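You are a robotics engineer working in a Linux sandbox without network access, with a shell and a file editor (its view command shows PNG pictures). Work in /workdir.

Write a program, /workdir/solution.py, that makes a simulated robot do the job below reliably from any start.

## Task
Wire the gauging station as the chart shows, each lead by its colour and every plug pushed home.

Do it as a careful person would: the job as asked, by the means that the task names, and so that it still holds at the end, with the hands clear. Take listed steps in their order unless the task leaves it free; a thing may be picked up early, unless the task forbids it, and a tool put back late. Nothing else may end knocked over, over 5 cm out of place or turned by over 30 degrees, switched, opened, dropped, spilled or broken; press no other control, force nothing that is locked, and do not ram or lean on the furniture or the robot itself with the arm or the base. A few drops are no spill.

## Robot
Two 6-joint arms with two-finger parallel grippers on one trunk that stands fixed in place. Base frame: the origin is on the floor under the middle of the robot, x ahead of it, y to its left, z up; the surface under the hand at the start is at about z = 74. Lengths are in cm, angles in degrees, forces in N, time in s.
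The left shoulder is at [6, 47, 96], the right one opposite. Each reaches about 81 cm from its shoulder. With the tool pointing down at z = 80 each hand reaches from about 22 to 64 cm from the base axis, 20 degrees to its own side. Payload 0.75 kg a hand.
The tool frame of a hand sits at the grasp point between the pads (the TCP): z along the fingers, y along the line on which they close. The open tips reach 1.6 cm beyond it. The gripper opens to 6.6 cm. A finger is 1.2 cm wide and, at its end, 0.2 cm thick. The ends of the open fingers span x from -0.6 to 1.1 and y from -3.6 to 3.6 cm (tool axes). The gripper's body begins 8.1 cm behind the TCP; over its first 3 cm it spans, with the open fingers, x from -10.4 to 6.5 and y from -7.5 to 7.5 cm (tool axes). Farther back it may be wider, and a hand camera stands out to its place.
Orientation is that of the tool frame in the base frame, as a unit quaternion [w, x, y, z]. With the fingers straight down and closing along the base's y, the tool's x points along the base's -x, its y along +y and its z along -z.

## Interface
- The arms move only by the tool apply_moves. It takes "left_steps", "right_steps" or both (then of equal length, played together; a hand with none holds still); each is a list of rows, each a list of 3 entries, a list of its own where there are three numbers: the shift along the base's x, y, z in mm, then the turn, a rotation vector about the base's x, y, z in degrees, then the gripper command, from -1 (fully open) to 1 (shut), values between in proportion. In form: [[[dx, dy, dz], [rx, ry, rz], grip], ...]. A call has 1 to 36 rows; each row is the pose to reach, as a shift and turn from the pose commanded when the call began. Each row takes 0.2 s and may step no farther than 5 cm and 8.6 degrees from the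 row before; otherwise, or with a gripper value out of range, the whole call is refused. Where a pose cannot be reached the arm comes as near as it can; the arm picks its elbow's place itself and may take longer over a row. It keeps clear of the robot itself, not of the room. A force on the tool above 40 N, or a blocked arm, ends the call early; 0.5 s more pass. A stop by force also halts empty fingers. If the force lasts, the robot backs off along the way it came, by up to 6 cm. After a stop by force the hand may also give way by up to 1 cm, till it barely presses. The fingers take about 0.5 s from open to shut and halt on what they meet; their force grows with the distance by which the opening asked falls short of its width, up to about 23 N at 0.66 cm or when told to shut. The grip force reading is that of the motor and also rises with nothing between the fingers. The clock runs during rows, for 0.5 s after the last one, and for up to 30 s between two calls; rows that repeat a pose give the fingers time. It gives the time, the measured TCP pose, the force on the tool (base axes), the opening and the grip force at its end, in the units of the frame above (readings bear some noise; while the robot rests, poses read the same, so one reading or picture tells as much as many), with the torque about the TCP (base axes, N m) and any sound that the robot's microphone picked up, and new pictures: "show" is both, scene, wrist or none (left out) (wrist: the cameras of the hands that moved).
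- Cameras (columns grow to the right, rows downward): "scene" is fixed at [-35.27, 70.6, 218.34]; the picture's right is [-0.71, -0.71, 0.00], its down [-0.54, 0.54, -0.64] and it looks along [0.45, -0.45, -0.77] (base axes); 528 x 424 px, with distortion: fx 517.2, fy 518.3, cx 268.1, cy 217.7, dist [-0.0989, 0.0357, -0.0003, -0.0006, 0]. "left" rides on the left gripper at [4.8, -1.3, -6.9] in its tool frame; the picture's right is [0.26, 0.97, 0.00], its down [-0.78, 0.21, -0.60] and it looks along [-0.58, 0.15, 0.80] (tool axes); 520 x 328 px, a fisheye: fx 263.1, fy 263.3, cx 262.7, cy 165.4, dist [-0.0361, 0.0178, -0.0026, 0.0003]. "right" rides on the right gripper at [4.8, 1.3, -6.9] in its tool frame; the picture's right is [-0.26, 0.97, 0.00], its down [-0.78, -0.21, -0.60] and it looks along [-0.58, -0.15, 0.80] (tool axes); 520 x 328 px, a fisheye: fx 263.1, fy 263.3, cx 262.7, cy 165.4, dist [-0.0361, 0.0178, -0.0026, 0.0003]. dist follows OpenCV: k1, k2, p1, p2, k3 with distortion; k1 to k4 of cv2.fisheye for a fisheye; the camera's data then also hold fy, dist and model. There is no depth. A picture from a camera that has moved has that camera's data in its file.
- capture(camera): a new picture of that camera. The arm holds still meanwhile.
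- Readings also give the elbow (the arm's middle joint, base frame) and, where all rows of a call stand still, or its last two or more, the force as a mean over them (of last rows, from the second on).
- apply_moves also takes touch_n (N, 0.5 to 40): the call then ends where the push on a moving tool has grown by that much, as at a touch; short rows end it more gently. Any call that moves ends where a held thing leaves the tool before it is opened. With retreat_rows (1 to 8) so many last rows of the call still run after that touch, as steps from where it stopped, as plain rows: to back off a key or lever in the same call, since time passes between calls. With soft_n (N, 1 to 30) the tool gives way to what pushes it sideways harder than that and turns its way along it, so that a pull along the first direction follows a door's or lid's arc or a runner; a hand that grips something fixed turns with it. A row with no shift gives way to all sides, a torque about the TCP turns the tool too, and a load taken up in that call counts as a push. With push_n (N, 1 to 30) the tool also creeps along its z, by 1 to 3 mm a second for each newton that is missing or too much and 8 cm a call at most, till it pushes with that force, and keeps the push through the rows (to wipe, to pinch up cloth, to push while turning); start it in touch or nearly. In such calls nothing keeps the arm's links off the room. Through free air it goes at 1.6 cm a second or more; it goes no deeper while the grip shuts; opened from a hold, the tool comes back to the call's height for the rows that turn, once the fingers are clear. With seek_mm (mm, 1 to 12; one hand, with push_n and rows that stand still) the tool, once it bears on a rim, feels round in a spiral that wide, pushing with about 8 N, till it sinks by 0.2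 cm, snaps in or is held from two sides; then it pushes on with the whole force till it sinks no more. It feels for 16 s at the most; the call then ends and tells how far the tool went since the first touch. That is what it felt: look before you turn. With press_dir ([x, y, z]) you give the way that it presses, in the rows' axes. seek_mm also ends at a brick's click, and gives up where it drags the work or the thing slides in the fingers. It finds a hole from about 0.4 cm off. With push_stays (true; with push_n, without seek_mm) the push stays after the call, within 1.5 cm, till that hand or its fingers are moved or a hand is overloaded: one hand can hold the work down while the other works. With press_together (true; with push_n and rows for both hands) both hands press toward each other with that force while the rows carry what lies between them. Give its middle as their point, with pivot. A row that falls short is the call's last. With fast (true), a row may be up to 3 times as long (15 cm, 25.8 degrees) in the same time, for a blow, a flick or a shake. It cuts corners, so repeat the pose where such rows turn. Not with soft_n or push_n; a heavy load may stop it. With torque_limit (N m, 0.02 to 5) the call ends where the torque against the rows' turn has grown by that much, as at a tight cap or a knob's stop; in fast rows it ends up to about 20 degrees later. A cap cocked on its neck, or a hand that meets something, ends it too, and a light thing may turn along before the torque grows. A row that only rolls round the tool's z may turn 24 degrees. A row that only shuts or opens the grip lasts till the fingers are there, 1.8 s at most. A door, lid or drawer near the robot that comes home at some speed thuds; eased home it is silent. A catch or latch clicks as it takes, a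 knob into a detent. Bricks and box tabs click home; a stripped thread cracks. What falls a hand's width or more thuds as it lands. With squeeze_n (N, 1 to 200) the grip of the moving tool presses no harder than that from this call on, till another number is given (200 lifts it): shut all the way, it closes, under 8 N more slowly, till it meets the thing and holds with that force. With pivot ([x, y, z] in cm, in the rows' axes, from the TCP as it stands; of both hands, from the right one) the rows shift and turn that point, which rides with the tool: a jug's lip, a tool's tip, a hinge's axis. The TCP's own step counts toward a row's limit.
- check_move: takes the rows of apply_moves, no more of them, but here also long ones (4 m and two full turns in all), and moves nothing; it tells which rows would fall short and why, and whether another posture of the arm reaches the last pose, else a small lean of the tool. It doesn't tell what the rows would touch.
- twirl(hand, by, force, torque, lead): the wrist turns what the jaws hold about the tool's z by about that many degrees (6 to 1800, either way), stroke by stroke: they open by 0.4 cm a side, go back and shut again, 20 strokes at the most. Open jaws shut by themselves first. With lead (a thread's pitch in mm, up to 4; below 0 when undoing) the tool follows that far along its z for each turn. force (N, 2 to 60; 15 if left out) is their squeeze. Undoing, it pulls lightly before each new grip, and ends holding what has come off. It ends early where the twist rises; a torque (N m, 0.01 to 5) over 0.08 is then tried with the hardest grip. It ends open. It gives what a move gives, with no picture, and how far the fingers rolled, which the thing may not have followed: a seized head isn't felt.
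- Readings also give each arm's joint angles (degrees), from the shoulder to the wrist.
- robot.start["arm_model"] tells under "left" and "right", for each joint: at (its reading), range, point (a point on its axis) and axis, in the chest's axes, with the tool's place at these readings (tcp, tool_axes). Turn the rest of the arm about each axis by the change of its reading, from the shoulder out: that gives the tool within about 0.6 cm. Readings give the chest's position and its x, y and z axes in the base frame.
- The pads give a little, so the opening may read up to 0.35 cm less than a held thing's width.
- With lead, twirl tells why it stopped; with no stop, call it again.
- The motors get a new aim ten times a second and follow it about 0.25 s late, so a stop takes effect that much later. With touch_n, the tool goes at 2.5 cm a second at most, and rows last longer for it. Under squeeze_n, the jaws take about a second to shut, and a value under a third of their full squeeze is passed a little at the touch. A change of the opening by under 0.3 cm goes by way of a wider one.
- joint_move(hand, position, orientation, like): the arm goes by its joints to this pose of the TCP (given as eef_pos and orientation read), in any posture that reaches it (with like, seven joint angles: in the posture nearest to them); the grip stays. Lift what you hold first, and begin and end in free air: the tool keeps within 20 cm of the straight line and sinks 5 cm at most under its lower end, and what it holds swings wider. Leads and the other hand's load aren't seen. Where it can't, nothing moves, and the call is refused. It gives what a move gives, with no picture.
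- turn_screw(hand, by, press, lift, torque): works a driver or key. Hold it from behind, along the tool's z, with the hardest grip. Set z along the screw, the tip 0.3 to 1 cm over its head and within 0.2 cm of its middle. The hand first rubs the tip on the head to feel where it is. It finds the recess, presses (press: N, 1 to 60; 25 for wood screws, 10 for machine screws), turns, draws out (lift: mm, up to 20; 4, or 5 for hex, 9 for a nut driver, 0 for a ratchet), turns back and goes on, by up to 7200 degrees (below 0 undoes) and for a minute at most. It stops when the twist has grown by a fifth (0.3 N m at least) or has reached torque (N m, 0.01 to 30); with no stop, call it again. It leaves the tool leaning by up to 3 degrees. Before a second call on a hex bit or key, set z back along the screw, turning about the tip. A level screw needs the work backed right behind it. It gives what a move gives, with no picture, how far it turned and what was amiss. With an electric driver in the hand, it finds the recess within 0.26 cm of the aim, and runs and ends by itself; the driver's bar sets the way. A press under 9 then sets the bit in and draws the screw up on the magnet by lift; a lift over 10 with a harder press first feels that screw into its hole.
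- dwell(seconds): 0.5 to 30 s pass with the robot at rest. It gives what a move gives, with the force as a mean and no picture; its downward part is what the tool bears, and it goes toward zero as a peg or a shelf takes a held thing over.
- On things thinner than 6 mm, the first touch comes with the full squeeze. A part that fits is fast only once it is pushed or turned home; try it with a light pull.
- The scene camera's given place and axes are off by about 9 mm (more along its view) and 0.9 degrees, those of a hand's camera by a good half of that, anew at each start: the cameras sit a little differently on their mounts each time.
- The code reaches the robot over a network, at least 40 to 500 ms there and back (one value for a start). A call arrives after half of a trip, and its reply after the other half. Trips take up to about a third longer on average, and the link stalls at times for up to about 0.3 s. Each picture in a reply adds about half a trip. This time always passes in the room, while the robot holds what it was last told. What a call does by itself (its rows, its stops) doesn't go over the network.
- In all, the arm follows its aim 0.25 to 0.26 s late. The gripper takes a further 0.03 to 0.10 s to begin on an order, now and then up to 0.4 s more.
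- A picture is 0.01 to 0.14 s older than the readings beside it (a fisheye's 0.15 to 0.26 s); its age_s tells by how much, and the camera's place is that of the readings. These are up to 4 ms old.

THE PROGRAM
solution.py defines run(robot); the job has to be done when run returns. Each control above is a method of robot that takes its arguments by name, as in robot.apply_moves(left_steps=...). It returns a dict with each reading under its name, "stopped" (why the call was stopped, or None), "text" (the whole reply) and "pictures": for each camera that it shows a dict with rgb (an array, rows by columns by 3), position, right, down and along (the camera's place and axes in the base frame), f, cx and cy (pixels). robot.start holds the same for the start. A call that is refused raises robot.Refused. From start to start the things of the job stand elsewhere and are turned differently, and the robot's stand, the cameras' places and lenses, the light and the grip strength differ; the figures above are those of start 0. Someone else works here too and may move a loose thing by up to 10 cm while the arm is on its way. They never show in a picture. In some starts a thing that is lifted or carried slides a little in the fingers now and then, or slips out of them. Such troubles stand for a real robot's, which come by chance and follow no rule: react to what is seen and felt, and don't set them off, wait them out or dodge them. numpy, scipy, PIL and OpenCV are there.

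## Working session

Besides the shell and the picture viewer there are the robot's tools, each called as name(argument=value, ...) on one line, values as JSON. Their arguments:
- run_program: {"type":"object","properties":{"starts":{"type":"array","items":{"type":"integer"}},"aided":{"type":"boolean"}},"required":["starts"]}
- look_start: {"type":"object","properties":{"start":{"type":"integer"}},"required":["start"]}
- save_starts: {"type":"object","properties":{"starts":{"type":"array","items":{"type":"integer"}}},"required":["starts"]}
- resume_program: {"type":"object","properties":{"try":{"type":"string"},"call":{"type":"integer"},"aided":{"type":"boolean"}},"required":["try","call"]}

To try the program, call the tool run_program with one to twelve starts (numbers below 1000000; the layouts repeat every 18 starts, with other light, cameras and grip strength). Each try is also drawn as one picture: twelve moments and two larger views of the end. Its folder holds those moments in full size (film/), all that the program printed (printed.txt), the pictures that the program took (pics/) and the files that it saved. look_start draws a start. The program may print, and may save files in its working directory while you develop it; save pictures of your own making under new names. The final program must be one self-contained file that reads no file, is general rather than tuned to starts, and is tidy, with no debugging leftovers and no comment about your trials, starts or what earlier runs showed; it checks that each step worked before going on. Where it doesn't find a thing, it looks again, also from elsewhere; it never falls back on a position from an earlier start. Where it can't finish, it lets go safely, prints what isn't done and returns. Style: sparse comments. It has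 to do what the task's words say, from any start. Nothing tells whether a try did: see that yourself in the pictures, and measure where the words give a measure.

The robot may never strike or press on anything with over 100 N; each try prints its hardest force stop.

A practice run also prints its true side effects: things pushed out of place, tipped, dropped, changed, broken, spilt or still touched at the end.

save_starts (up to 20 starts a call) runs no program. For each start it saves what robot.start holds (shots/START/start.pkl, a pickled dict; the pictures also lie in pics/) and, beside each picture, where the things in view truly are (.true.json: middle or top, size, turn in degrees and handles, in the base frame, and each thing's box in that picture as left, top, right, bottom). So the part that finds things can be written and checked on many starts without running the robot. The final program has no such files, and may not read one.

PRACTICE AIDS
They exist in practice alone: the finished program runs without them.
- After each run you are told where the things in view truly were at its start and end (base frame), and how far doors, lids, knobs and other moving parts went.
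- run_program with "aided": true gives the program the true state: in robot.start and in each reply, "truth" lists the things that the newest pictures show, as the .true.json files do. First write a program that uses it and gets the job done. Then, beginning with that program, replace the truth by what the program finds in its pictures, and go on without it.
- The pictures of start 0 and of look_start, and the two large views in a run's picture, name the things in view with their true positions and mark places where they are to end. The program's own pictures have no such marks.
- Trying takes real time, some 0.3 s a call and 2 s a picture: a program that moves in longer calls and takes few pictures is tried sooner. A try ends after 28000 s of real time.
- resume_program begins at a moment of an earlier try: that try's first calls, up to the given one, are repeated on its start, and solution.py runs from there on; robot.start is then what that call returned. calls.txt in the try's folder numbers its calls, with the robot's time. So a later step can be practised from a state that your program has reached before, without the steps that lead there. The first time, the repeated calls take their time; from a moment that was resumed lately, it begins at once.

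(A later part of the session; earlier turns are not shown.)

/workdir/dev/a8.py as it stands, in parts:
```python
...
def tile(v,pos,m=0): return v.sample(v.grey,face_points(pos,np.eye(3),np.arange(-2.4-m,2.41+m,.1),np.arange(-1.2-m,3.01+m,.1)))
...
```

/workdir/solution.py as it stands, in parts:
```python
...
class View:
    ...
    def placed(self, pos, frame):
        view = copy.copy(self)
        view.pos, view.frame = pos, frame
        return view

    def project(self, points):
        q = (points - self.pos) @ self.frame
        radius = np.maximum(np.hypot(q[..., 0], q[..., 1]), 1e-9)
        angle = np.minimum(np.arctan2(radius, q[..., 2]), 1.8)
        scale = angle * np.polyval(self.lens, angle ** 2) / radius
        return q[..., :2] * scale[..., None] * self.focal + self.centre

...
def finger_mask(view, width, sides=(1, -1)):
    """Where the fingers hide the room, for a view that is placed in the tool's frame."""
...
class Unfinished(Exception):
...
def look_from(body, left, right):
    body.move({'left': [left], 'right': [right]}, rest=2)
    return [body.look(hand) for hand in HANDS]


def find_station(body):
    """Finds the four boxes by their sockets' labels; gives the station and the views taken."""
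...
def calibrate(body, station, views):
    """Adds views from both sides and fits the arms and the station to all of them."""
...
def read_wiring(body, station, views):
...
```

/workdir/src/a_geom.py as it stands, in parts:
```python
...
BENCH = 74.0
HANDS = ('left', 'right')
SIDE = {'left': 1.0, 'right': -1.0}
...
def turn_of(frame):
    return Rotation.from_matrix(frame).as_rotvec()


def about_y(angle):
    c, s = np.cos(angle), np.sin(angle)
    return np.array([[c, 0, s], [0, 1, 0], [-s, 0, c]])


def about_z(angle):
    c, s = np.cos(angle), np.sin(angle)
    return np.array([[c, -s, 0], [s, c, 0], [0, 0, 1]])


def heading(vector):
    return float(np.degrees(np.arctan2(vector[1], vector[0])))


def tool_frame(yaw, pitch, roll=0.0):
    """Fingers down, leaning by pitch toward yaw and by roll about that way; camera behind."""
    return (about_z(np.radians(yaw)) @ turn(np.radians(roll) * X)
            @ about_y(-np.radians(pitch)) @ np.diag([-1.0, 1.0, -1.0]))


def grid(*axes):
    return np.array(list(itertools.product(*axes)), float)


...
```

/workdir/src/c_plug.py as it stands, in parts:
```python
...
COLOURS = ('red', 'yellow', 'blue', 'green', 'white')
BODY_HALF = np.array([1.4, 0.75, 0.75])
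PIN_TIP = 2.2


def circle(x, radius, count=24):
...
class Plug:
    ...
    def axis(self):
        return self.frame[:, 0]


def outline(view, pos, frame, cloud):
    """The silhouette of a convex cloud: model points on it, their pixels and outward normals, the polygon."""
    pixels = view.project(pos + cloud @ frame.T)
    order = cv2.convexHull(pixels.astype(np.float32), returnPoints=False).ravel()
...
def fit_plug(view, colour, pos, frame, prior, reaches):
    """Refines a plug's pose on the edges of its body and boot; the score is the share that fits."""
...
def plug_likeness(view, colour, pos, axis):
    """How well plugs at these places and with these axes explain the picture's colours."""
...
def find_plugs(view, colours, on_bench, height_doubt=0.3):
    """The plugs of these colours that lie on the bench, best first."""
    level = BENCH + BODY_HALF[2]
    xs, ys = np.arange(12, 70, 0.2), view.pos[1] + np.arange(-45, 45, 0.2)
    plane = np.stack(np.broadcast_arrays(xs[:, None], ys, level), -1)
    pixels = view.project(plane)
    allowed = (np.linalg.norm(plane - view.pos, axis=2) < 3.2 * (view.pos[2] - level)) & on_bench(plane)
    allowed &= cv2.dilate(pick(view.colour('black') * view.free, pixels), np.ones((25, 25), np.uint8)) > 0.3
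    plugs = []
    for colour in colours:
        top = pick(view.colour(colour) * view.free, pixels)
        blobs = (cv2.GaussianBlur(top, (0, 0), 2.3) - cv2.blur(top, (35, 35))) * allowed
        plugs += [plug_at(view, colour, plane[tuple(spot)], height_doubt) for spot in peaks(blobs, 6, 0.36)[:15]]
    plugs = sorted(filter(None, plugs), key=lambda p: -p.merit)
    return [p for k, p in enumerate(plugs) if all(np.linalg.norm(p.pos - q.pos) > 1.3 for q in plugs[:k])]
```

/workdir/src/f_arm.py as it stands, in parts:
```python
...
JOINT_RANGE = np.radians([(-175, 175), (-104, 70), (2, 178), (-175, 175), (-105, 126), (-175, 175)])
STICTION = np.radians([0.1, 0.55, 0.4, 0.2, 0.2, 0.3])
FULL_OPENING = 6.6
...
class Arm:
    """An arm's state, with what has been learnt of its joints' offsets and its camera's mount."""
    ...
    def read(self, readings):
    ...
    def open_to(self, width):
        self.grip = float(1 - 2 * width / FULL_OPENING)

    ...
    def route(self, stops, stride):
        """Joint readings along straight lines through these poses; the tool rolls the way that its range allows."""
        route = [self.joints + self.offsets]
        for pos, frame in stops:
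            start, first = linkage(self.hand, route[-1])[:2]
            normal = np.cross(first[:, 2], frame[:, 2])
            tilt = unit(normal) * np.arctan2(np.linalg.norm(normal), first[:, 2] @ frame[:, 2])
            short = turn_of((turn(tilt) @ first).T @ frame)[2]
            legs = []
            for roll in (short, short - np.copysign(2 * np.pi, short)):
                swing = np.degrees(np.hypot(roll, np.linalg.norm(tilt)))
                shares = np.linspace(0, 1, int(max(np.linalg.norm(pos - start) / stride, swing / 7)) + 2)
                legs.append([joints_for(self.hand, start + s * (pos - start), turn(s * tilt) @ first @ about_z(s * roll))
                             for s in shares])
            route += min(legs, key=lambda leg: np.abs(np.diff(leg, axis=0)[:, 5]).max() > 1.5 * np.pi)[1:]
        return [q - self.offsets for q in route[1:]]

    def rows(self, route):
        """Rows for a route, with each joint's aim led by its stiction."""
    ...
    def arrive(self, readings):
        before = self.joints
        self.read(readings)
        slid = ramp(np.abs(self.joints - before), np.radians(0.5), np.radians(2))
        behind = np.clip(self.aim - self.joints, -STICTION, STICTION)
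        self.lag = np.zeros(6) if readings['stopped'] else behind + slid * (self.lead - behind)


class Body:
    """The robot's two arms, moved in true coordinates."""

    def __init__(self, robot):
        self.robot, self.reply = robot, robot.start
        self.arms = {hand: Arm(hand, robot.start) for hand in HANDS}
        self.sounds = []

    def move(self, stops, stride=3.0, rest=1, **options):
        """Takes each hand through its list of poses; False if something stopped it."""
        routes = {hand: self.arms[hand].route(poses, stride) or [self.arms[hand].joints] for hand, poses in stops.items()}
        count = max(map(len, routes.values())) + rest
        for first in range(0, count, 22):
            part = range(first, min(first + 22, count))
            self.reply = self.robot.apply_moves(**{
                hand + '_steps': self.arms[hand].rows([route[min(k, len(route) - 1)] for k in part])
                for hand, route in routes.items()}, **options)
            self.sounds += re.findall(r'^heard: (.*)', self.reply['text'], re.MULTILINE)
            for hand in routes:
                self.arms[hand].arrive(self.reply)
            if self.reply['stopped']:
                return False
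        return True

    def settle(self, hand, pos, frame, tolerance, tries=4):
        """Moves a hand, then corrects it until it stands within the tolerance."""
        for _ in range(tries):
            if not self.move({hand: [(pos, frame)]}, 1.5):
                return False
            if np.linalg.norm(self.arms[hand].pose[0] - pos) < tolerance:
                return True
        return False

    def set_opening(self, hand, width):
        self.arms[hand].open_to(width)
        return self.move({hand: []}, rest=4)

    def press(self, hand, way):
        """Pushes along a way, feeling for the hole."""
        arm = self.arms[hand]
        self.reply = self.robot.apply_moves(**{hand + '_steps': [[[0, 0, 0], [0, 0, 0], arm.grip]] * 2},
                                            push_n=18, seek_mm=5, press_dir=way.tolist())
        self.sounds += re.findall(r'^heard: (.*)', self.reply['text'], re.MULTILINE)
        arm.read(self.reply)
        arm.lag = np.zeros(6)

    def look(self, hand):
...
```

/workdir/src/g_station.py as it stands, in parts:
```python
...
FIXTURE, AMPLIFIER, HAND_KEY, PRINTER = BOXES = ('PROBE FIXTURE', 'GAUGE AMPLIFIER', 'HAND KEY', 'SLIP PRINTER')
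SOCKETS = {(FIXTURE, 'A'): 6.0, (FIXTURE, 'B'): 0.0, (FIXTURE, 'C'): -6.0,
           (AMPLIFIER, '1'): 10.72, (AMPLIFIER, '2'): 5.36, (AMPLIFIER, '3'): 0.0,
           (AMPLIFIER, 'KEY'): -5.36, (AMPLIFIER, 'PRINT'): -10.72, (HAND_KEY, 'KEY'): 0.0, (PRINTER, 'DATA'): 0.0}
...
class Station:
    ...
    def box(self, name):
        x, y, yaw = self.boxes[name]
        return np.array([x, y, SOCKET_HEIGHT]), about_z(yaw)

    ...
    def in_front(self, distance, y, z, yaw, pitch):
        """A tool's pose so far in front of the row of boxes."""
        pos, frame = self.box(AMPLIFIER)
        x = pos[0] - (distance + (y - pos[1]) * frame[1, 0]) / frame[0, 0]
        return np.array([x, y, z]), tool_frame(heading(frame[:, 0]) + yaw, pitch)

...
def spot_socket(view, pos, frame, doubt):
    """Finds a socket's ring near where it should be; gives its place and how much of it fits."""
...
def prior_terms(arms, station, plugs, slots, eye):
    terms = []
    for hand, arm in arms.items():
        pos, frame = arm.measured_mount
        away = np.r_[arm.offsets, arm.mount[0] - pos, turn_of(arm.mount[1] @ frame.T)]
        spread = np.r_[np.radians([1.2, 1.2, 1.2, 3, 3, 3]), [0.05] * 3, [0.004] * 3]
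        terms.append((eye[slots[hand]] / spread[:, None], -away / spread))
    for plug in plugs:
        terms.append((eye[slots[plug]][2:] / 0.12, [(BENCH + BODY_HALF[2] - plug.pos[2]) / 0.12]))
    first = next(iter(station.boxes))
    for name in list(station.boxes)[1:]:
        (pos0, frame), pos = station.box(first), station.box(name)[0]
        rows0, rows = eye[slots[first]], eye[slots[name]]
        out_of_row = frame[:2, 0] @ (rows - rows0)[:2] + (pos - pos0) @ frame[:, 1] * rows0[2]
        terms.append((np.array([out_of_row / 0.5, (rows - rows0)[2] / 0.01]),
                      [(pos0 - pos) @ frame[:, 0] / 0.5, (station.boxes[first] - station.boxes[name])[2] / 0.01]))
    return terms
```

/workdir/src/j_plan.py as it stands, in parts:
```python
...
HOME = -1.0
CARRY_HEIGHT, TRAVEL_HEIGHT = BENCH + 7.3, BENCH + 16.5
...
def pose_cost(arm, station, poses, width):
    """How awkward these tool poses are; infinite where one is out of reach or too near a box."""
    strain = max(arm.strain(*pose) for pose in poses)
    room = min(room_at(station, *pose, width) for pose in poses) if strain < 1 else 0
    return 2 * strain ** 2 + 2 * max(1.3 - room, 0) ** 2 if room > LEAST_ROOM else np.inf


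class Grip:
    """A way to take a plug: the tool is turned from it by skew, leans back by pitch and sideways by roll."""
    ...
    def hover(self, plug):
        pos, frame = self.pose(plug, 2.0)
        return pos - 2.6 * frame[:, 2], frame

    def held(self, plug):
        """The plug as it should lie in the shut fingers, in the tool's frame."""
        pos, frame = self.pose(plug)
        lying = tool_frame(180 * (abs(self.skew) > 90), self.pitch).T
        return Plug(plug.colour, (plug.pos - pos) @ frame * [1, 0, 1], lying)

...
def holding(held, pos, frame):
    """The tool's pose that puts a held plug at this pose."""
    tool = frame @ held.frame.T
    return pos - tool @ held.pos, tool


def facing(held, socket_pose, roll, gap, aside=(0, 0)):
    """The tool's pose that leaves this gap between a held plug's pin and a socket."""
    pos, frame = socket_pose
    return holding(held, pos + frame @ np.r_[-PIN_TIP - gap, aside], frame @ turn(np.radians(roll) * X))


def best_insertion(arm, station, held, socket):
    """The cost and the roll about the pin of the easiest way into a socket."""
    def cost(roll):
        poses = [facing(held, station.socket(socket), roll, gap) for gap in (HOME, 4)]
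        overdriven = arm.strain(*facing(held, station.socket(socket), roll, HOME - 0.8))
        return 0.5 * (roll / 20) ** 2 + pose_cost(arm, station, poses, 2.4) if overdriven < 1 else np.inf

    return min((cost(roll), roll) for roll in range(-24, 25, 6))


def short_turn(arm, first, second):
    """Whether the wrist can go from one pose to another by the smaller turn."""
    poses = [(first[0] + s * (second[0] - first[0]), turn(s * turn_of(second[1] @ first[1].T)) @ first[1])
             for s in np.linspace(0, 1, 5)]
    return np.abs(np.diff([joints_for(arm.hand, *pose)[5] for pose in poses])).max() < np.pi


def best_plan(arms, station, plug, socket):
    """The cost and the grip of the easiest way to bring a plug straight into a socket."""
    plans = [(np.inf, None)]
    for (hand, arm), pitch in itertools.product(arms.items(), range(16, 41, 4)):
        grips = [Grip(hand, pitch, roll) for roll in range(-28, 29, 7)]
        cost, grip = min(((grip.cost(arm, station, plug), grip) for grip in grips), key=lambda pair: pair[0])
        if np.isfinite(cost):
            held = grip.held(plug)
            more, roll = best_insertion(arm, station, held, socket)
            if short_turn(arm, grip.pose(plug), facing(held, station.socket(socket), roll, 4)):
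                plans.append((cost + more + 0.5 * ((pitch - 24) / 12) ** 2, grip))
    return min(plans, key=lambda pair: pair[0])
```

```bash
cd /workdir && python3 - <<'E'
s=open('src/f_arm.py').read()
a=s.index('class Body:')
s=s[:a]+'''class Body:
    """The robot's two arms, moved in true coordinates."""

    def __init__(self, robot):
        self.robot = robot
        self.arms = {hand: Arm(hand, robot.start) for hand in HANDS}
        self.sounds = []

    def call(self, rows, **options):
        reply = self.robot.apply_moves(**{hand + '_steps': steps for hand, steps in rows.items()}, **options)
        self.sounds += re.findall(r'\\w+', ' '.join(re.findall(r'^heard: (.*)', reply['text'], re.MULTILINE)))
        return reply

    def move(self, stops, stride=2.7, rest=1):
        """Takes each hand through its list of poses; False if something stopped it."""
        routes = {hand: self.arms[hand].route(poses, stride) or [self.arms[hand].joints] for hand, poses in stops.items()}
        count = max(map(len, routes.values())) + rest
        for part in np.array_split(range(count), -(-count // 27)):
            reply = self.call({hand: self.arms[hand].rows([route[min(k, len(route) - 1)] for k in part])
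                               for hand, route in routes.items()})
            for hand in routes:
                self.arms[hand].arrive(reply)
            if reply['stopped']:
                return False
        return True

    def set_opening(self, hand, width):
        self.arms[hand].open_to(width)
        return self.move({hand: []}, rest=3)

    def press(self, hand, way, force, **options):
        arm = self.arms[hand]
        still = [[[0, 0, 0], [0, 0, 0], arm.grip]] * (2 if options else 7)
        arm.read(self.call({hand: still}, push_n=force, press_dir=way.tolist(), **options))
        arm.lag = np.zeros(6)

    def look(self, hand):
        return self.arms[hand].view(self.robot.capture(camera=hand)['pictures'][hand])
'''
s=s.replace("swing / 7)","swing / 6)").replace("[0.1, 0.55, 0.4, 0.2, 0.2, 0.3]","[0.1, 0.6, 0.4, 0.2, 0.2, 0.3]")
open('src/f_arm.py','w').write(s)

s=open('src/c_plug.py').read()
s=s.replace("PIN_TIP = 2.2\n","PIN_TIP = 2.2\nLYING = BENCH + BODY_HALF[2]\n").replace("    level = BENCH + BODY_HALF[2]\n","").replace("ys, level)","ys, LYING)").replace("- level))","- LYING))")
s=s.replace('''        return self.frame[:, 0]
''','''        return self.frame[:, 0]

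    def carried(self, pos, frame):
        """A plug that is given in a tool's frame, with the tool at this pose."""
        return Plug(self.colour, pos + frame @ self.pos, frame @ self.frame)
''')
open('src/c_plug.py','w').write(s)
s=open('src/g_station.py').read()
s=s.replace("(BENCH + BODY_HALF[2] - plug.pos[2])","(LYING - plug.pos[2])")
open('src/g_station.py','w').write(s)

s=open('src/a_geom.py').read()
s=s.replace('''def grid(''','''def near(first, second, distance, angle):
    """Whether two poses are within a distance and an angle of each other."""
    swing = np.degrees(np.linalg.norm(turn_of(first[1] @ second[1].T)))
    return np.linalg.norm(first[0] - second[0]) < distance and swing < angle


def grid(''')
open('src/a_geom.py','w').write(s)

s=open('src/j_plan.py').read()
a=s.index('def best_plan(')
s=s[:a]+'''def cheapest(options):
    cost, choice = min(options, key=lambda option: option[0], default=(np.inf, None))
    return (cost, choice) if np.isfinite(cost) else (np.inf, None)


def direct_grip(arms, station, plug, socket):
    """The cost and the grip of the easiest way to bring a plug straight into a socket."""
    options = []
    for (hand, arm), pitch in itertools.product(arms.items(), range(16, 41, 4)):
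        grips = [Grip(hand, pitch, roll) for roll in range(-28, 29, 7)]
        cost, grip = cheapest((grip.cost(arm, station, plug), grip) for grip in grips)
        if grip:
            held = grip.held(plug)
            more, roll = best_insertion(arm, station, held, socket)
            if short_turn(arm, grip.pose(plug), facing(held, station.socket(socket), roll, 4)):
                options.append((cost + more + 0.5 * ((pitch - 24) / 12) ** 2, grip))
    return cheapest(options)


def any_grip(arms, station, plug):
    """The easiest grip that lifts a plug at all."""
    grips = [Grip(hand, pitch, roll, skew + behind) for hand in arms for pitch in (12, 24, 36)
             for roll in range(-28, 29, 14) for skew in range(-40, 41, 20) for behind in (0, 180)]
    return cheapest((grip.cost(arms[grip.hand], station, plug), grip) for grip in grips)[1]


def resting_pose(arms, station, arm, held, socket):
    """The tool's pose that lays a held plug down where it is easy to take again."""
    plug, goal = held.carried(*arm.pose), station.socket(socket)[0]
    spots = []
    for distance, aside, swing in grid((9, 13, 17, 21), (0, 4, 8), (0, -30, 30, -60, 60, -90, 90)):
        y = plug.pos[1] + np.copysign(aside, goal[1] - plug.pos[1])
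        spot = Plug(plug.colour, station.in_front(distance, y, LYING + 0.15, 0, 0)[0],
                    about_z(np.radians(heading(plug.axis) + swing)))
        pose = holding(held, spot.pos, spot.frame)
        effort = (swing / 50) ** 2 + (np.linalg.norm((spot.pos - plug.pos)[:2]) / 8) ** 2 + 3 * (spot.pos[0] < 31)
        spots.append((effort + pose_cost(arm, station, [pose], 2.7) + 5 * (not short_turn(arm, arm.pose, pose)), spot, pose))
    options = []
    for effort, spot, pose in sorted(spots, key=lambda entry: entry[0]):
        if effort > cheapest(options)[0]:
            break
        options.append((effort + min(direct_grip(arms, station, spot, socket)[0], 8), pose))
    return cheapest(options)[1]
'''
s=s.replace("180 * (abs(self.skew) > 90)","180 * (self.skew > 90)")
s=s.replace('''    return min((cost(roll), roll) for roll in range(-24, 25, 6))''','''    return min((cost(roll), roll) for roll in range(-24, 25, 6))''')
open('src/j_plan.py','w').write(s)

s=open('src/c_plug.py').read()
s=s.rstrip('\n')+'''


def refit_plug(view, expected, along, up, spread):
    """A plug near its expected pose, looked for at these shifts along and above its axis."""
    fits = []
    for tilt in np.radians([0, -15, 15]):
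        frame = expected.frame @ about_y(tilt)
        places = expected.pos + grid(along, (0,), up) @ frame.T
        likeness = plug_likeness(view, expected.colour, places, np.tile(frame[:, 0], (len(places), 1)))
        pos = places[np.argmax(likeness - 0.2 * np.linalg.norm(places - expected.pos, axis=1))]
        prior = (expected.pos, expected.frame, spread)
        fits.append(fit_plug(view, expected.colour, pos, frame, prior, (8, 6, 4, 2, 1.5, 1.5)))
    return max(fits, key=lambda plug: plug.score)
'''
open('src/c_plug.py','w').write(s)
E
cat > src/k_hand.py <<'E'
# Handling one plug

HELD_WIDTH = (1.2, 1.62)
LOOK_GAP = 3.8


class Seat:
    """How a held plug goes into a socket, as one arm has measured it."""

    def __init__(self, hand, held, target, roll):
        self.hand, self.held, self.target, self.roll = hand, held, target, roll
        self.way = target[1][:, 0]

    def pose(self, gap, aside=(0, 0)):
        return facing(self.held, self.target, self.roll, gap, aside)

    def gap(self, plug):
        return (self.target[0] - plug.pos) @ self.way - PIN_TIP


class Hand:
    def __init__(self, name, body, station):
        self.name, self.body, self.station, self.arm = name, body, station, body.arms[name]
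        self.held = None

    def move(self, poses, stride=2.0):
        return self.body.move({self.name: poses}, stride)

    def overhead(self, pos, frame):
        return np.append(pos[:2], max(pos[2], TRAVEL_HEIGHT)), frame

    def travel(self, pose, opening):
        """Takes the empty hand over the boxes to a pose, and the other one out of its way."""
        other = HANDS[self.name == 'left']
        parked = np.array([30, 50 * SIDE[other], 100]), tool_frame(-30 * SIDE[other], 10)
        self.arm.open_to(opening)
        stops = [self.overhead(*self.arm.pose), self.overhead(*pose), pose]
        return self.body.move({self.name: stops, other: [self.overhead(*self.body.arms[other].pose), parked]})

    def let_go(self):
        """Opens the fingers and draws them out and up."""
        if self.arm.grip > 0.4:
            self.body.set_opening(self.name, max(self.arm.width + 1.0, 2.5))
        self.held = None
        pos, frame = self.arm.pose
        back = pos - 2.6 * frame[:, 2], frame
        self.move([back, self.overhead(*back)])

    def holds(self):
        return self.held is not None and self.arm.width > 1.0

    def take(self, plug, grip):
        """Lowers the fingers round a plug and shuts them; higher up if they catch a cord too."""
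        if not (self.move([grip.pose(plug, 1.6)], 1.2) and self.move([grip.pose(plug)], 0.6)):
            return False
        if self.arm.pose[0][2] - grip.pose(plug)[0][2] > 0.6:
            return False
        self.body.set_opening(self.name, 0)
        if HELD_WIDTH[1] < self.arm.width < 2.5:
            self.body.set_opening(self.name, self.arm.width + 0.5)
            grip.tip_height += 0.35
            self.move([grip.pose(plug, 0.8), grip.pose(plug)], 0.6)
            self.body.set_opening(self.name, 0)
        if HELD_WIDTH[0] < self.arm.width < HELD_WIDTH[1]:
            self.held = grip.held(plug)
        return self.holds()

    def raised(self, pose):
        """A pose that keeps the held plug over the other leads and away from the boxes."""
        plug = self.held.carried(*pose)
        back = max(8 - self.station.distance(plug.pos), 0) * self.station.box(AMPLIFIER)[1][:, 0]
        return pose[0] - back + (CARRY_HEIGHT - plug.pos[2]) * Z, pose[1]

    def carry(self, pose):
        pos, frame = self.arm.pose
        return self.move([(pos + 1.5 * Z, frame), self.raised((pos, frame)), self.raised(pose), pose]) and self.holds()

    def lay_down(self, socket):
        pose = resting_pose(self.body.arms, self.station, self.arm, self.held, socket)
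        if pose and self.carry((pose[0] + 1.2 * Z, pose[1])):
            self.move([pose], 0.6)

    def look_pose(self, seat):
        """From here the camera sees the socket between the fingers."""
        return seat.pose(LOOK_GAP, (0.75 * self.arm.mount[0][1], 0))

    def planned_seat(self, socket):
        cost, roll = best_insertion(self.arm, self.station, self.held, socket)
        return Seat(self.name, self.held, self.station.socket(socket), roll) if np.isfinite(cost) else None

    def measure_held(self, view):
        view = view.placed(*self.arm.mount)
        view.free = view.round * (1 - finger_mask(view, self.arm.width, (np.sign(self.arm.mount[0][1]),)))
        plug = refit_plug(view, self.held, np.arange(-1.2, 1.3, 0.15), np.arange(-0.6, 0.5, 0.15),
                          (0.4, 0.03, 0.25, 0.02, 0.15, 0.04))
        if plug.score > 0.5:
            self.held = plug
        return plug.score > 0.5

    def line_up(self, socket):
        """Measures the held plug and the socket's ring in one picture."""
        for last in (False, False, True):
            view = self.body.look(self.name)
            seat = self.measure_held(view) and self.planned_seat(socket)
            if not seat:
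                return None
            found, score = spot_socket(view, *seat.target, 0.7)
            if score > 0.55:
                seat.target = found, seat.target[1]
            if last or score > 0.55 and near(self.arm.pose, self.look_pose(seat), 2.0, 8):
                return seat
            if not (self.move([self.look_pose(seat)], 1.0) and self.holds()):
                return None

    def push_home(self, seat, **options):
        """Pushes the plug in; True if it snapped and lies deep."""
        heard = len(self.body.sounds)
        self.body.press(self.name, seat.way, 14, **options)
        if seat.gap(self.held.carried(*self.arm.pose)) < HOME + 0.6:
            self.body.press(self.name, seat.way, 14 if 'snap' in self.body.sounds[heard:] else 20)
        latch = [sound for sound in self.body.sounds[heard:] if sound in ('snap', 'pop')]
        return latch[-1:] == ['snap'] and seat.gap(self.held.carried(*self.arm.pose)) < HOME + 0.45

    def insert(self, socket):
        """Brings the held plug into a socket; gives its seat, or None."""
        seat = self.planned_seat(socket)
        if not (seat and self.carry(self.look_pose(seat))):
            return None
        for _ in range(3):
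            seat = self.line_up(socket)
            if not seat:
                return None
            if all(self.move([seat.pose(gap)], 0.6) for gap in (1.9, 0.9, 0.3)) and self.push_home(seat, seek_mm=4):
                return seat
            pos, frame = self.arm.pose
            self.move([(pos - 2.5 * seat.way, frame), self.look_pose(seat)], 0.8)
            if not self.holds():
                return None
        return None

    def stand_out(self, seat):
        """How far a plug stands out of its socket; None if it is not there."""
        pos, frame = seat.pose(HOME)
        self.travel((pos - 5 * frame[:, 2], frame), 3.2)
        plug = refit_plug(self.body.look(self.name), seat.held.carried(pos, frame), np.arange(-1.5, 0.4, 0.15),
                          (-0.2, 0, 0.2), (0.6, 0.15, 0.04, 0.1, 0.05, 0.05))
        return seat.gap(plug) - HOME if plug.score > 0.55 else None

    def push_again(self, seat, out):
        """Takes a plug where it sits and pushes it; True if it snapped."""
        pos, frame = seat.pose(HOME + out)
        snapped = False
        if self.travel((pos - 2.5 * frame[:, 2], frame), 2.7) and self.move([(pos, frame)], 0.8):
            self.body.set_opening(self.name, 0)
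            self.held = seat.held
            snapped = self.holds() and self.push_home(seat)
        self.let_go()
        return snapped
E
cat > src/l_job.py <<'E'
# The job. A stand is the hands' distance from the boxes, spread, height, outward yaw and pitch.

STANDS = ((28, 18, 100, -30, 20), (20, 32, 100, -90, 0), (21, 21, 108, 0, 3),
          (12, 12, 95, 0, 0), (12, 30, 95, 20, 0), (22, 10, 95, 60, 0), (22, 28, 95, -60, 0))
MOST_STEPS, MOST_TRIES = 40, 7


class Job:
    def __init__(self, body, station, wiring):
        self.body, self.station, self.seated = body, station, station.seated
        self.hands = {name: Hand(name, body, station) for name in HANDS}
        self.wiring = {colour: sorted(pair, key=lambda s: -station.socket(s)[0][1]) for colour, pair in wiring.items()}
        self.tries = dict.fromkeys(SOCKETS, 0)
        self.phantoms, self.pops = [], 0

    def open_sockets(self, colour):
        return [socket for socket in self.wiring[colour] if socket not in self.seated]

    def loose_plugs(self, view, colours):
        taken = [view.project(seat.held.carried(*seat.pose(HOME)).pos) for seat in self.seated.values()]
        return [plug for plug in find_plugs(view, colours, self.station.on_bench)
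                if all(np.linalg.norm(view.project(plug.pos) - pixel) > 12 for pixel in taken)]

    def overview(self, stand):
        distance, spread, z, yaw, pitch = stand
        middle = self.station.box(AMPLIFIER)[0][1] + 2
        poses = [self.station.in_front(distance, middle + SIDE[hand] * spread, z, SIDE[hand] * yaw, pitch) for hand in HANDS]
        views = look_from(self.body, *[(np.append(max(pos[0], 22), pos[1:]), frame) for pos, frame in poses])
        colours = [colour for colour in COLOURS if self.open_sockets(colour)]
        plugs = [plug for view in views for plug in self.loose_plugs(view, colours)]
        for plug in plugs:
            plug.merit -= 0.4 * sum(np.linalg.norm(plug.pos - pos) < 2 for pos in self.phantoms)
        return plugs

    def ends(self, plugs, colour, least):
        """The loose ends of a lead, each with its socket: left end to left socket."""
        sockets, ends = self.open_sockets(colour), []
        for plug in sorted(plugs, key=lambda p: -p.merit):
            if plug.colour == colour and plug.merit > least and all(np.linalg.norm(plug.pos - p.pos) > 2 for p in ends):
                ends.append(plug)
        ends = sorted(ends[:len(sockets)], key=lambda p: -p.pos[1])
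        if len(ends) == 1:
            sockets.sort(key=lambda s: abs(self.station.socket(s)[0][1] - ends[0].pos[1]))
        pairs = list(zip(ends, sockets))
        # The end that pulls the lead along, rather than pushing it, goes first.
        return sorted(pairs, key=lambda pair: (self.tries[pair[1]], -max(
            np.linalg.norm(self.station.socket(pair[1])[0] - p.pos) * (p is not pair[0]) for p in ends)))

    def grip_for(self, pairs):
        for direct in (True, False):
            for plug, socket in pairs:
                grip = (direct_grip(self.body.arms, self.station, plug, socket)[1] if direct
                        else any_grip(self.body.arms, self.station, plug))
                if grip and self.tries[socket] < MOST_TRIES:
                    return plug, socket, grip, direct
        return None

    def next_step(self):
        """Looks the bench over. A half-done lead comes first, then the one nearest the boxes."""
        plugs = []
        for count, stand in enumerate(STANDS):
            plugs += self.overview(stand)
            leads = {colour: self.ends(plugs, colour, 1.9 if count < 2 else 1.6) for colour in COLOURS}
            whole = [c for c, pairs in leads.items() if pairs and len(pairs) == len(self.open_sockets(c))]
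            halves = [c for c in COLOURS if len(self.open_sockets(c)) == 1]
            if count == 0 and not set(halves or [c for c in COLOURS if self.open_sockets(c)]) <= set(whole):
                continue
            for colour in sorted(whole if count < 2 else filter(leads.get, leads), key=lambda c: (
                    min(self.tries[socket] for _, socket in leads[c]) // 3, len(self.open_sockets(c)),
                    min(self.station.distance(plug.pos) for plug, _ in leads[c]))):
                step = self.grip_for(leads[colour])
                if step:
                    return step
        raise Unfinished('no loose plug is left that can be taken')

    def closer_look(self, hand, plug):
        view = self.body.look(hand.name)
        seen = [p for p in self.loose_plugs(view, [plug.colour])
                if np.linalg.norm(p.pos - plug.pos) < (12 if p.merit > 2.1 else 2.5)]
        if not seen:
            self.phantoms.append(plug.pos)
            return None
        plug = min(seen, key=lambda p: np.linalg.norm(p.pos - plug.pos))
        sight = plug.pos - view.pos
        plug.pos = plug.pos + sight / sight[2] * 0.5 * max(LYING - plug.pos[2], -0.15)
        return plug

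    def step(self, plug, socket, grip, direct):
        """Takes one plug to its socket or, if no grip allows that, to a better place on the bench."""
        hand = self.hands[grip.hand]
        if self.tries[socket]:
            grip.shift += (0.4, 0, -0.4)[self.tries[socket] % 3]
            grip.opening -= 0.3
        self.tries[socket] += 1
        for _ in range(3):
            plug = hand.travel(grip.hover(plug), grip.opening) and self.closer_look(hand, plug)
            if not plug:
                break
            if not np.isfinite(grip.cost(hand.arm, self.station, plug)):
                step = self.grip_for([(plug, socket)])
                if not step:
                    break
                grip, direct = step[2:]
                hand = self.hands[grip.hand]
            if near(hand.arm.pose, grip.hover(plug), 2.0, 15):
                seat = hand.take(plug, grip) and direct and hand.insert(socket)
                if seat:
                    self.seated[socket] = seat
                elif hand.holds():
                    hand.lay_down(socket)
                self.pops += self.body.sounds.count('pop') if False else 0
                break
        hand.let_go()

    def inspect(self):
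        """Looks at every seated plug, and pushes home those that stand out."""
        for socket, seat in sorted(self.seated.items(), key=lambda item: -item[1].target[0][1]):
            hand = self.hands[seat.hand]
            out = hand.stand_out(seat)
            if out is None or out > 0.35 and not hand.push_again(seat, out):
                del self.seated[socket]

    def finish(self):
        for _ in range(MOST_STEPS):
            if len(self.seated) == len(SOCKETS):
                self.inspect()
                if len(self.seated) == len(SOCKETS):
                    return
            self.step(*self.next_step())
        raise Unfinished('too many tries')

    def clear_hands(self):
        for hand in self.hands.values():
            if hand.holds():
                hand.lay_down(next(s for s in self.wiring[hand.held.colour] if s not in self.seated))
            hand.let_go()
        self.body.move({name: [self.station.in_front(22, 25 * SIDE[name] - 5, 102, 0, 5)] for name in HANDS})
E
rm src/k_job.py
cat > dev/hook2.py <<'E'
import pickle, time, traceback
np.set_printoptions(precision=2, suppress=True, linewidth=200)
LOG = []; EV = []
class Spy:
    def __init__(s, robot): s.r, s.start, s.Refused = robot, robot.start, robot.Refused; s.n = 0; s.last = robot.start; Spy.me = s
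    def __getattr__(s, name):
        def call(**kw):
            r = getattr(s.r, name)(**kw); s.n += 1
            LOG.append((name, kw, r)); s.last = r
            if r.get('stopped') and 'it sank' not in r['stopped']: note('STOP', r['stopped'][:110])
            for h in re.findall(r'^heard: (.*)', r['text'], re.MULTILINE): note('heard', h)
            return r
        return call
def note(*a): EV.append(f'{Spy.me.n:3d} ' + ' '.join(f'{x:.2f}' if isinstance(x, (float, np.floating)) else str(x) for x in a))
def wrap(cls, name, after=None, before=None):
    f = getattr(cls, name)
    def g(self, *a, **k):
        if before: before(self, *a, **k)
        r = f(self, *a, **k)
        if after: after(self, r, *a, **k)
        return r
    setattr(cls, name, g)
def true_near(colour, est):
    T = [t for t in Spy.me.last.get('truth', []) if t['name'] == colour + ' plug']
    t = min(T, key=lambda t: np.linalg.norm(t['centre'] - est), default=None)
    return t and (t['centre'], t['tilt'])
def rel(hand, seat):
    p = hand.held.carried(*hand.arm.pose); return (p.pos + PIN_TIP * p.axis - seat.target[0]) @ seat.target[1]
def instrument():
    wrap(Job, 'step', before=lambda j, p, s, g, d: note('STEP', p.colour, s[1], p.pos, round(heading(p.axis)), f'm{p.merit:.1f}', g.hand, g.pitch, g.roll, g.skew, 'direct' if d else 'DETOUR', 'try', j.tries[s]))
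    wrap(Job, 'overview', lambda j, r, st: note(' overview', STANDS.index(st), ' '.join(f'{p.colour[0]}{p.merit:.1f}' for p in r)))
    wrap(Job, 'closer_look', lambda j, r, h, p: note(' hover', *((r.pos - p.pos, round(heading(r.axis) - heading(p.axis)), r.score, r.merit) if r else ('NOT SEEN',))))
    wrap(Hand, 'take', lambda h, r, p, g: note(' take', 'ok' if r else 'FAILED', h.arm.pose[0] - g.pose(p)[0], 'w', h.arm.width, 'tip', g.tip_height))
    def mh(h, v): h.was = h.held
    wrap(Hand, 'measure_held', lambda h, r, v: note(' held', 'ok' if r else 'FAILED', (h.held.pos - h.was.pos) @ h.was.frame, np.degrees(turn_of(h.was.frame.T @ h.held.frame)).round(), h.held.score), mh)
    wrap(Hand, 'line_up', lambda h, r, s: note(' ring', *((r.target[0] - h.station.socket(s)[0], 'roll', r.roll) if r else ('NO SEAT',))))
    wrap(Hand, 'push_home', lambda h, r, s, **k: note(' pushed', 'ok' if r else 'FAILED', rel(h, s), true_near(h.held.colour, s.target[0])), lambda h, s, **k: note(' front', rel(h, s), true_near(h.held.colour, s.target[0])))
    wrap(Hand, 'lay_down', lambda h, r, s: note(' LAID', h.arm.pose[0]))
    wrap(Hand, 'stand_out', lambda h, r, s: note(' out', s.held.colour, r, true_near(s.held.colour, s.target[0])))
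    wrap(Hand, 'push_again', lambda h, r, s, o: note(' AGAIN', r))
def run(robot):
    robot = Spy(robot); instrument()
    try:
        body = Body(robot)
        first = [body.arms[h].view(robot.start['pictures'][h]) for h in HANDS]
        station, views = find_station(body)
        front = list(views); views += first
        calibrate(body, station, views)
        wiring = read_wiring(body, station, front[:4])
        pickle.dump((station.boxes, {h: (a.offsets, a.mount) for h, a in body.arms.items()}), open('cal.pkl', 'wb'))
        job = Job(body, station, wiring)
        try: job.finish()
        except Unfinished as e: note('UNFINISHED', e); print(e)
        job.clear_hands()
    except Exception: print(traceback.format_exc()[-500:]); note(traceback.format_exc())
    open('events.txt', 'w').write('\n'.join(EV) + '\n')
    pickle.dump((robot.start, LOG), open('log.pkl', 'wb'))
E
sed -i '/self.pops += /d; s/self.phantoms, self.pops = \[\], 0/self.phantoms = []/' src/l_job.py
python3 build.py dev/hook2.py; python3 -m pyflakes solution.py 2>&1 | head; df -h /workdir | tail -1; du -sh runs/012_start1
```

```text
python3.13: No module named pyflakes
/dev/vda        252G  1.9G   80G   3% /
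65M	runs/012_start1
```

run_program(starts=[0,3,5,7,10,13,15,17], aided=true)

```text
start 0: the program ran to its end; ended at 721 s after 392 calls; force stops 16, the hardest at 40 N; side effects: none; picture: runs/013_start0/film.png
truly, at the start (base frame, cm): red lead middle [36.6, 6.6, 74.3]; red plug middle [34.9, 29.0, 74.7], turned -98.0 degrees; red plug middle [38.2, -15.8, 74.7], turned 7.0 degrees; yellow lead middle [41.8, -1.1, 74.5]; yellow plug middle [32.3, 18.8, 74.8], turned 127.0 degrees; yellow plug middle [47.9, -22.6, 74.7], turned -61.0 degrees; blue lead middle [29.8, 7.1, 74.3]; blue plug middle [30.7, 23.5, 74.7], turned 69.0 degrees; blue plug middle [29.0, -9.4, 74.7], turned -77.0 degrees; green lead middle [43.0, -9.5, 74.4]; green plug middle [47.7, 6.1, 74.7], turned -177.0 degrees; green plug middle [34.4, -23.3, 74.8], turned -134.0 degrees; white lead middle [38.4, -17.6, 74.3]; white plug middle [34.3, 2.2, 74.8], turned 111.0 degrees; white plug middle [38.5, -38.0, 74.7], turned 128.0 degrees; wiring chart middle [76.0, -15.7, 92.3], turned -89.0 degrees
truly, at the end (base frame, cm): red lead middle [41.3, 13.2, 75.8]; red plug middle [50.1, 28.5, 78.0], turned -90.0 degrees; red plug middle [50.1, -1.6, 78.0], turned -93.0 degrees; yellow lead middle [46.3, -1.8, 76.3]; yellow plug middle [47.9, 16.3, 74.7], turned -74.0 degrees; yellow plug middle [49.7, -7.1, 77.9], turned -103.0 degrees; blue lead middle [41.5, 9.7, 76.7]; blue plug middle [50.1, 16.5, 78.0], turned -111.0 degrees; blue plug middle [50.1, 3.8, 78.0], turned 93.0 degrees; green lead middle [39.0, -22.9, 75.3]; green plug middle [41.5, -10.5, 74.7], turned 95.0 degrees; green plug middle [50.1, -29.5, 78.0], turned 94.0 degrees; white lead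 middle [41.1, -30.2, 76.3]; white plug middle [50.1, -17.8, 78.0], turned 104.0 degrees; white plug middle [50.1, -42.5, 78.0], turned 91.0 degrees
no loose plug is left that can be taken

start 3: the program ran to its end; ended at 46 s after 30 calls; force stops 0; side effects: none; picture: runs/013_start3/film.png
truly, at the start (base frame, cm): red lead middle [45.0, 2.7, 74.3]; red plug middle [45.9, 25.2, 74.7], turned -78.0 degrees; red plug middle [44.2, -19.7, 74.7], turned 53.0 degrees; yellow lead middle [52.1, 4.2, 74.3]; yellow plug middle [53.0, 26.7, 74.7], turned -146.0 degrees; yellow plug middle [51.2, -18.2, 74.7], turned 48.0 degrees; blue lead middle [34.2, -4.1, 74.3]; blue plug middle [34.9, 12.3, 74.7], turned 100.0 degrees; blue plug middle [33.5, -20.6, 74.7], turned -74.0 degrees; green lead middle [37.4, -20.6, 74.3]; green plug middle [39.8, -4.3, 74.7], turned 96.0 degrees; green plug middle [35.1, -36.9, 74.7], turned -69.0 degrees; white lead middle [48.8, -24.5, 74.3]; white plug middle [45.5, -4.3, 74.7], turned -158.0 degrees; white plug middle [52.0, -44.7, 74.7], turned 52.0 degrees
truly, at the end (base frame, cm): red lead middle [45.0, 2.7, 74.3]; red plug middle [45.9, 25.2, 74.7], turned -78.0 degrees; red plug middle [44.2, -19.7, 74.7], turned 53.0 degrees; yellow lead middle [52.1, 4.2, 74.3]; yellow plug middle [53.0, 26.7, 74.7], turned -146.0 degrees; yellow plug middle [51.2, -18.2, 74.7], turned 48.0 degrees; blue lead middle [34.2, -4.1, 74.3]; blue plug middle [34.9, 12.3, 74.7], turned 100.0 degrees; blue plug middle [33.5, -20.6, 74.7], turned -74.0 degrees; green lead middle [37.4, -20.6, 74.3]; green plug middle [39.8, -4.3, 74.7], turned 96.0 degrees; green plug middle [35.1, -36.9, 74.7], turned -69.0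 degrees; white lead middle [48.8, -24.5, 74.3]; white plug middle [45.5, -4.3, 74.7], turned -158.0 degrees; white plug middle [52.0, -44.7, 74.7], turned 52.0 degrees
Traceback (most recent call last):
  File "solution.py", line 1484, in run
    wiring = read_wiring(body, station, front[:4])
  File "solution.py", line 999, in read_wiring
    raise Unfinished('the chart could not be read')
<run_path>.Unfinished: the chart could not be read

start 5: the program ran to its end; ended at 541 s after 292 calls; force stops 7, the hardest at 40 N; side effects: none; picture: runs/013_start5/film.png
truly, at the start (base frame, cm): red lead middle [36.5, -7.3, 74.3]; red plug middle [32.1, 14.8, 74.7], turned -66.0 degrees; red plug middle [40.9, -29.3, 74.7], turned 121.0 degrees; yellow lead middle [41.7, 3.0, 74.3]; yellow plug middle [41.5, 25.4, 74.7], turned -143.0 degrees; yellow plug middle [42.0, -19.5, 74.7], turned 51.0 degrees; blue lead middle [23.4, -0.3, 74.3]; blue plug middle [24.6, 16.1, 74.7], turned 98.0 degrees; blue plug middle [22.2, -16.8, 74.7], turned -76.0 degrees; green lead middle [31.8, -9.6, 74.3]; green plug middle [30.2, 6.9, 74.7], turned 110.0 degrees; green plug middle [33.4, -25.9, 74.7], turned -55.0 degrees; white lead middle [39.7, -15.8, 74.3]; white plug middle [36.1, 4.4, 74.7], turned -122.0 degrees; white plug middle [43.2, -35.9, 74.7], turned 81.0 degrees
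truly, at the end (base frame, cm): red lead middle [36.2, 13.2, 75.9]; red plug middle [45.1, 28.5, 78.0], turned -90.0 degrees; red plug middle [45.1, -1.6, 78.0], turned -93.0 degrees; yellow lead middle [36.1, 7.4, 75.8]; yellow plug middle [45.1, 22.5, 78.0], turned -91.0 degrees; yellow plug middle [45.1, -7.0, 78.0], turned 91.0 degrees; blue lead middle [36.5, 9.8, 76.8]; blue plug middle [45.1, 16.5, 78.0], turned -42.0 degrees; blue plug middle [45.1, 3.8, 78.0], turned -90.0 degrees; green lead middle [37.2, -21.4, 76.5]; green plug middle [45.1, -12.4, 78.0], turned 92.0 degrees; green plug middle [45.1, -29.5, 78.0], turned 90.0 degrees; white lead middle [36.1, -30.4, 76.0]; white plug middle [45.1, -17.8, 78.0], turned 92.0 degrees; white plug middle [45.0, -42.5, 77.9], turned 105.0 degrees
no loose plug is left that can be taken

start 7: the program ran to its end; ended at 84 s after 54 calls; force stops 1, the hardest at 40 N; side effects: none; picture: runs/013_start7/film.png
truly, at the start (base frame, cm): red lead middle [35.8, -2.6, 74.3]; red plug middle [33.4, 19.7, 74.7], turned -84.0 degrees; red plug middle [38.5, -24.9, 74.7], turned -68.0 degrees; yellow lead middle [45.4, -13.2, 74.3]; yellow plug middle [45.6, 9.3, 74.7], turned -144.0 degrees; yellow plug middle [45.2, -35.6, 74.7], turned 49.0 degrees; blue lead middle [32.9, -3.3, 74.3]; blue plug middle [35.6, 13.0, 74.7], turned 87.0 degrees; blue plug middle [30.6, -19.6, 74.7], turned 79.0 degrees; green lead middle [36.2, -18.1, 74.5]; green plug middle [36.4, -1.7, 75.0], turned -1.0 degrees; green plug middle [37.9, -34.5, 74.7], turned 21.0 degrees; white lead middle [42.5, -19.8, 74.3]; white plug middle [43.4, 0.6, 74.7], turned -170.0 degrees; white plug middle [41.5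, -40.3, 74.7], turned 40.0 degrees
truly, at the end (base frame, cm): red lead middle [35.8, -2.6, 74.3]; red plug middle [33.4, 19.7, 74.7], turned -84.0 degrees; red plug middle [38.5, -24.9, 74.7], turned -68.0 degrees; yellow lead middle [41.7, -4.2, 75.1]; yellow plug middle [50.1, 12.5, 78.0], turned -175.0 degrees; yellow plug middle [44.1, -26.0, 74.7], turned -112.0 degrees; blue lead middle [32.9, -3.3, 74.3]; blue plug middle [35.6, 13.0, 74.7], turned 87.0 degrees; blue plug middle [30.6, -19.6, 74.7], turned 79.0 degrees; green lead middle [36.2, -18.1, 74.5]; green plug middle [36.4, -1.7, 75.0], turned 0.0 degrees; green plug middle [37.9, -34.5, 74.7], turned 21.0 degrees; white lead middle [42.4, -19.8, 74.3]; white plug middle [43.4, 0.6, 74.7], turned -166.0 degrees; white plug middle [41.5, -40.3, 74.7], turned 88.0 degrees
 routes.items()})
  File "solution.py", line 604, in call
    reply = self.robot.apply_moves(**{hand + '_steps': steps for hand, steps in rows.items()}, **options)
  File "solution.py", line 1443, in call
    r = getattr(s.r, name)(**kw); s.n += 1
           ~~~~~~~~~~~~^^
Refused: row 1 steps farther than a row can; nothing moved

start 10: the program ran to its end; ended at 587 s after 315 calls; force stops 8, the hardest at 40 N; side effects: none; picture: runs/013_start10/film.png
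truly, at the start (base frame, cm): red lead middle [40.1, -2.7, 74.3]; red plug middle [34.9, 19.2, 74.7], turned -71.0 degrees; red plug middle [45.1, -24.7, 74.7], turned 97.0 degrees; yellow lead middle [45.9, 9.0, 74.3]; yellow plug middle [45.8, 31.5, 74.7], turned -144.0 degrees; yellow plug middle [45.9, -13.5, 74.7], turned 50.0 degrees; blue lead middle [40.9, 8.3, 74.4]; blue plug middle [41.8, 24.8, 74.7], turned 167.0 degrees; blue plug middle [38.2, -7.9, 74.8], turned -107.0 degrees; green lead middle [34.3, -10.2, 74.3]; green plug middle [33.0, 6.3, 74.7], turned 109.0 degrees; green plug middle [35.6, -26.6, 74.7], turned -56.0 degrees; white lead middle [47.7, -25.1, 74.3]; white plug middle [49.1, -4.7, 74.7], turned -169.0 degrees; white plug middle [46.4, -45.5, 74.7], turned 40.0 degrees
truly, at the end (base frame, cm): red lead middle [42.9, 11.8, 76.3]; red plug middle [49.8, 28.5, 78.0], turned -111.0 degrees; red plug middle [49.7, -1.5, 77.8], turned 108.0 degrees; yellow lead middle [41.5, 8.1, 76.1]; yellow plug middle [50.1, 22.5, 78.0], turned -98.0 degrees; yellow plug middle [49.9, -7.0, 78.0], turned -85.0 degrees; blue lead middle [41.7, 9.5, 76.3]; blue plug middle [50.1, 16.5, 78.0], turned -100.0 degrees; blue plug middle [50.1, 3.8, 78.0], turned 94.0 degrees; green lead middle [42.1, -21.3, 76.8]; green plug middle [50.1, -12.4, 78.0], turned 95.0 degrees; green plug middle [50.1, -29.5, 78.0], turned 90.0 degrees; white lead middle [41.3, -30.4, 75.9]; white plug middle [50.1, -17.8, 78.0], turned 98.0 degrees; white plug middle [50.1, -42.5, 78.0], turned 90.0 degrees
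no loose plug is left that can be taken

start 13: the program ran to its end; ended at 557 s after 304 calls; force stops 13, the hardest at 40 N; side effects: none; picture: runs/013_start13/film.png
truly, at the start (base frame, cm): red lead middle [43.3, 8.5, 74.3]; red plug middle [44.0, 31.0, 74.7], turned -83.0 degrees; red plug middle [42.7, -13.9, 74.7], turned 97.0 degrees; yellow lead middle [52.2, 4.7, 74.3]; yellow plug middle [51.4, 27.2, 74.7], turned -102.0 degrees; yellow plug middle [53.7, -17.7, 74.7], turned 86.0 degrees; blue lead middle [33.8, -4.2, 74.3]; blue plug middle [33.8, 12.3, 74.7], turned 103.0 degrees; blue plug middle [33.8, -20.6, 74.7], turned -72.0 degrees; green lead middle [49.5, -18.2, 74.4]; green plug middle [43.8, -2.9, 74.8], turned 118.0 degrees; green plug middle [52.2, -34.4, 74.7], turned 142.0 degrees; white lead middle [46.1, -12.5, 74.3]; white plug middle [46.1, 8.0, 74.7], turned -110.0 degrees; white plug middle [46.0, -33.0, 74.7], turned -38.0 degrees
truly, at the end (base frame, cm): red lead middle [46.3, 13.2, 75.8]; red plug middle [55.1, 28.5, 78.0], turned -90.0 degrees; red plug middle [55.1, -1.6, 78.0], turned -90.0 degrees; yellow lead middle [48.9, -1.6, 77.0]; yellow plug middle [54.0, 15.7, 74.7], turned -110.0 degrees; yellow plug middle [55.0, -7.2, 78.0], turned -90.0 degrees; blue lead middle [46.5, 9.7, 76.8]; blue plug middle [55.0, 16.5, 78.0], turned -71.0 degrees; blue plug middle [55.1, 3.8, 78.0], turned 89.0 degrees; green lead middle [47.2, -21.1, 76.5]; green plug middle [55.1, -12.4, 78.0], turned -79.0 degrees; green plug middle [55.1, -29.5, 78.0], turned 96.0 degrees; white lead middle [46.2, -30.4, 76.3]; white plug middle [55.1, -17.8, 78.0], turned 90.0 degrees; white plug middle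 [55.1, -42.5, 78.0], turned 90.0 degrees
no loose plug is left that can be taken

start 15: the program ran to its end; ended at 644 s after 297 calls; force stops 12, the hardest at 40 N; side effects: none; picture: runs/013_start15/film.png
truly, at the start (base frame, cm): red lead middle [40.0, -1.6, 74.3]; red plug middle [42.3, 20.6, 74.7], turned 65.0 degrees; red plug middle [37.0, -23.8, 74.7], turned -77.0 degrees; yellow lead middle [42.0, -5.7, 74.4]; yellow plug middle [35.4, 15.7, 74.8], turned 109.0 degrees; yellow plug middle [46.7, -27.7, 74.7], turned -40.0 degrees; blue lead middle [38.0, 10.2, 74.4]; blue plug middle [36.9, 26.6, 74.7], turned 6.0 degrees; blue plug middle [40.0, -6.2, 75.0], turned 6.0 degrees; green lead middle [34.8, -17.6, 74.3]; green plug middle [33.8, -1.1, 74.7], turned 112.0 degrees; green plug middle [35.8, -34.0, 74.7], turned -54.0 degrees; white lead middle [44.7, -12.5, 74.4]; white plug middle [48.4, 7.5, 74.7], turned 48.0 degrees; white plug middle [41.1, -32.5, 74.7], turned -124.0 degrees
truly, at the end (base frame, cm): red lead middle [41.3, 13.4, 75.8]; red plug middle [50.1, 28.5, 78.0], turned -92.0 degrees; red plug middle [50.1, -1.6, 78.0], turned -90.0 degrees; yellow lead middle [46.8, 7.5, 76.0]; yellow plug middle [50.0, 22.4, 77.9], turned 136.0 degrees; yellow plug middle [50.1, -7.0, 78.0], turned -87.0 degrees; blue lead middle [41.9, 9.9, 76.1]; blue plug middle [50.1, 16.5, 78.0], turned -99.0 degrees; blue plug middle [50.1, 3.8, 78.0], turned 95.0 degrees; green lead middle [42.1, -21.3, 76.6]; green plug middle [50.1, -12.4, 78.0], turned 80.0 degrees; green plug middle [50.0, -29.5, 77.9], turned 109.0 degrees; white lead middle [41.2, -30.0, 75.7]; white plug middle [50.0, -17.8, 77.9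], turned 115.0 degrees; white plug middle [50.0, -42.5, 77.9], turned 101.0 degrees
no loose plug is left that can be taken

start 17: the program ran to its end; ended at 418 s after 211 calls; force stops 4, the hardest at 40 N; side effects: none; picture: runs/013_start17/film.png
truly, at the start (base frame, cm): red lead middle [33.8, 8.0, 74.3]; red plug middle [33.0, 30.4, 74.7], turned -93.0 degrees; red plug middle [38.4, -13.8, 74.7], turned 110.0 degrees; yellow lead middle [41.1, 0.5, 74.4]; yellow plug middle [40.8, 22.9, 74.7], turned 177.0 degrees; yellow plug middle [41.4, -22.0, 74.8], turned -88.0 degrees; blue lead middle [24.8, 0.7, 74.3]; blue plug middle [24.1, 17.2, 74.7], turned 105.0 degrees; blue plug middle [25.5, -15.7, 74.7], turned -69.0 degrees; green lead middle [30.3, -7.0, 74.3]; green plug middle [29.3, 9.5, 74.7], turned 123.0 degrees; green plug middle [32.2, -23.3, 74.7], turned -70.0 degrees; white lead middle [40.2, -19.4, 74.3]; white plug middle [43.1, 0.8, 74.7], turned -167.0 degrees; white plug middle [37.3, -39.7, 74.7], turned 76.0 degrees
truly, at the end (base frame, cm): red lead middle [36.2, 13.4, 75.9]; red plug middle [45.1, 28.5, 78.0], turned -90.0 degrees; red plug middle [45.1, -1.5, 78.0], turned -91.0 degrees; yellow lead middle [36.1, 7.0, 75.8]; yellow plug middle [45.1, 22.5, 78.0], turned -91.0 degrees; yellow plug middle [45.1, -6.9, 78.0], turned 95.0 degrees; blue lead middle [36.5, 9.7, 76.7]; blue plug middle [45.1, 16.5, 78.0], turned -92.0 degrees; blue plug middle [45.1, 3.8, 78.0], turned 97.0 degrees; green lead middle [37.2, -21.3, 76.8]; green plug middle [45.1, -12.4, 78.0], turned 110.0 degrees; green plug middle [45.1, -29.5, 78.0], turned 90.0 degrees; white lead middle [36.6, -29.6, 75.7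]; white plug middle [45.1, -17.8, 78.0], turned 133.0 degrees; white plug middle [45.1, -42.5, 78.0], turned 90.0 degrees
```

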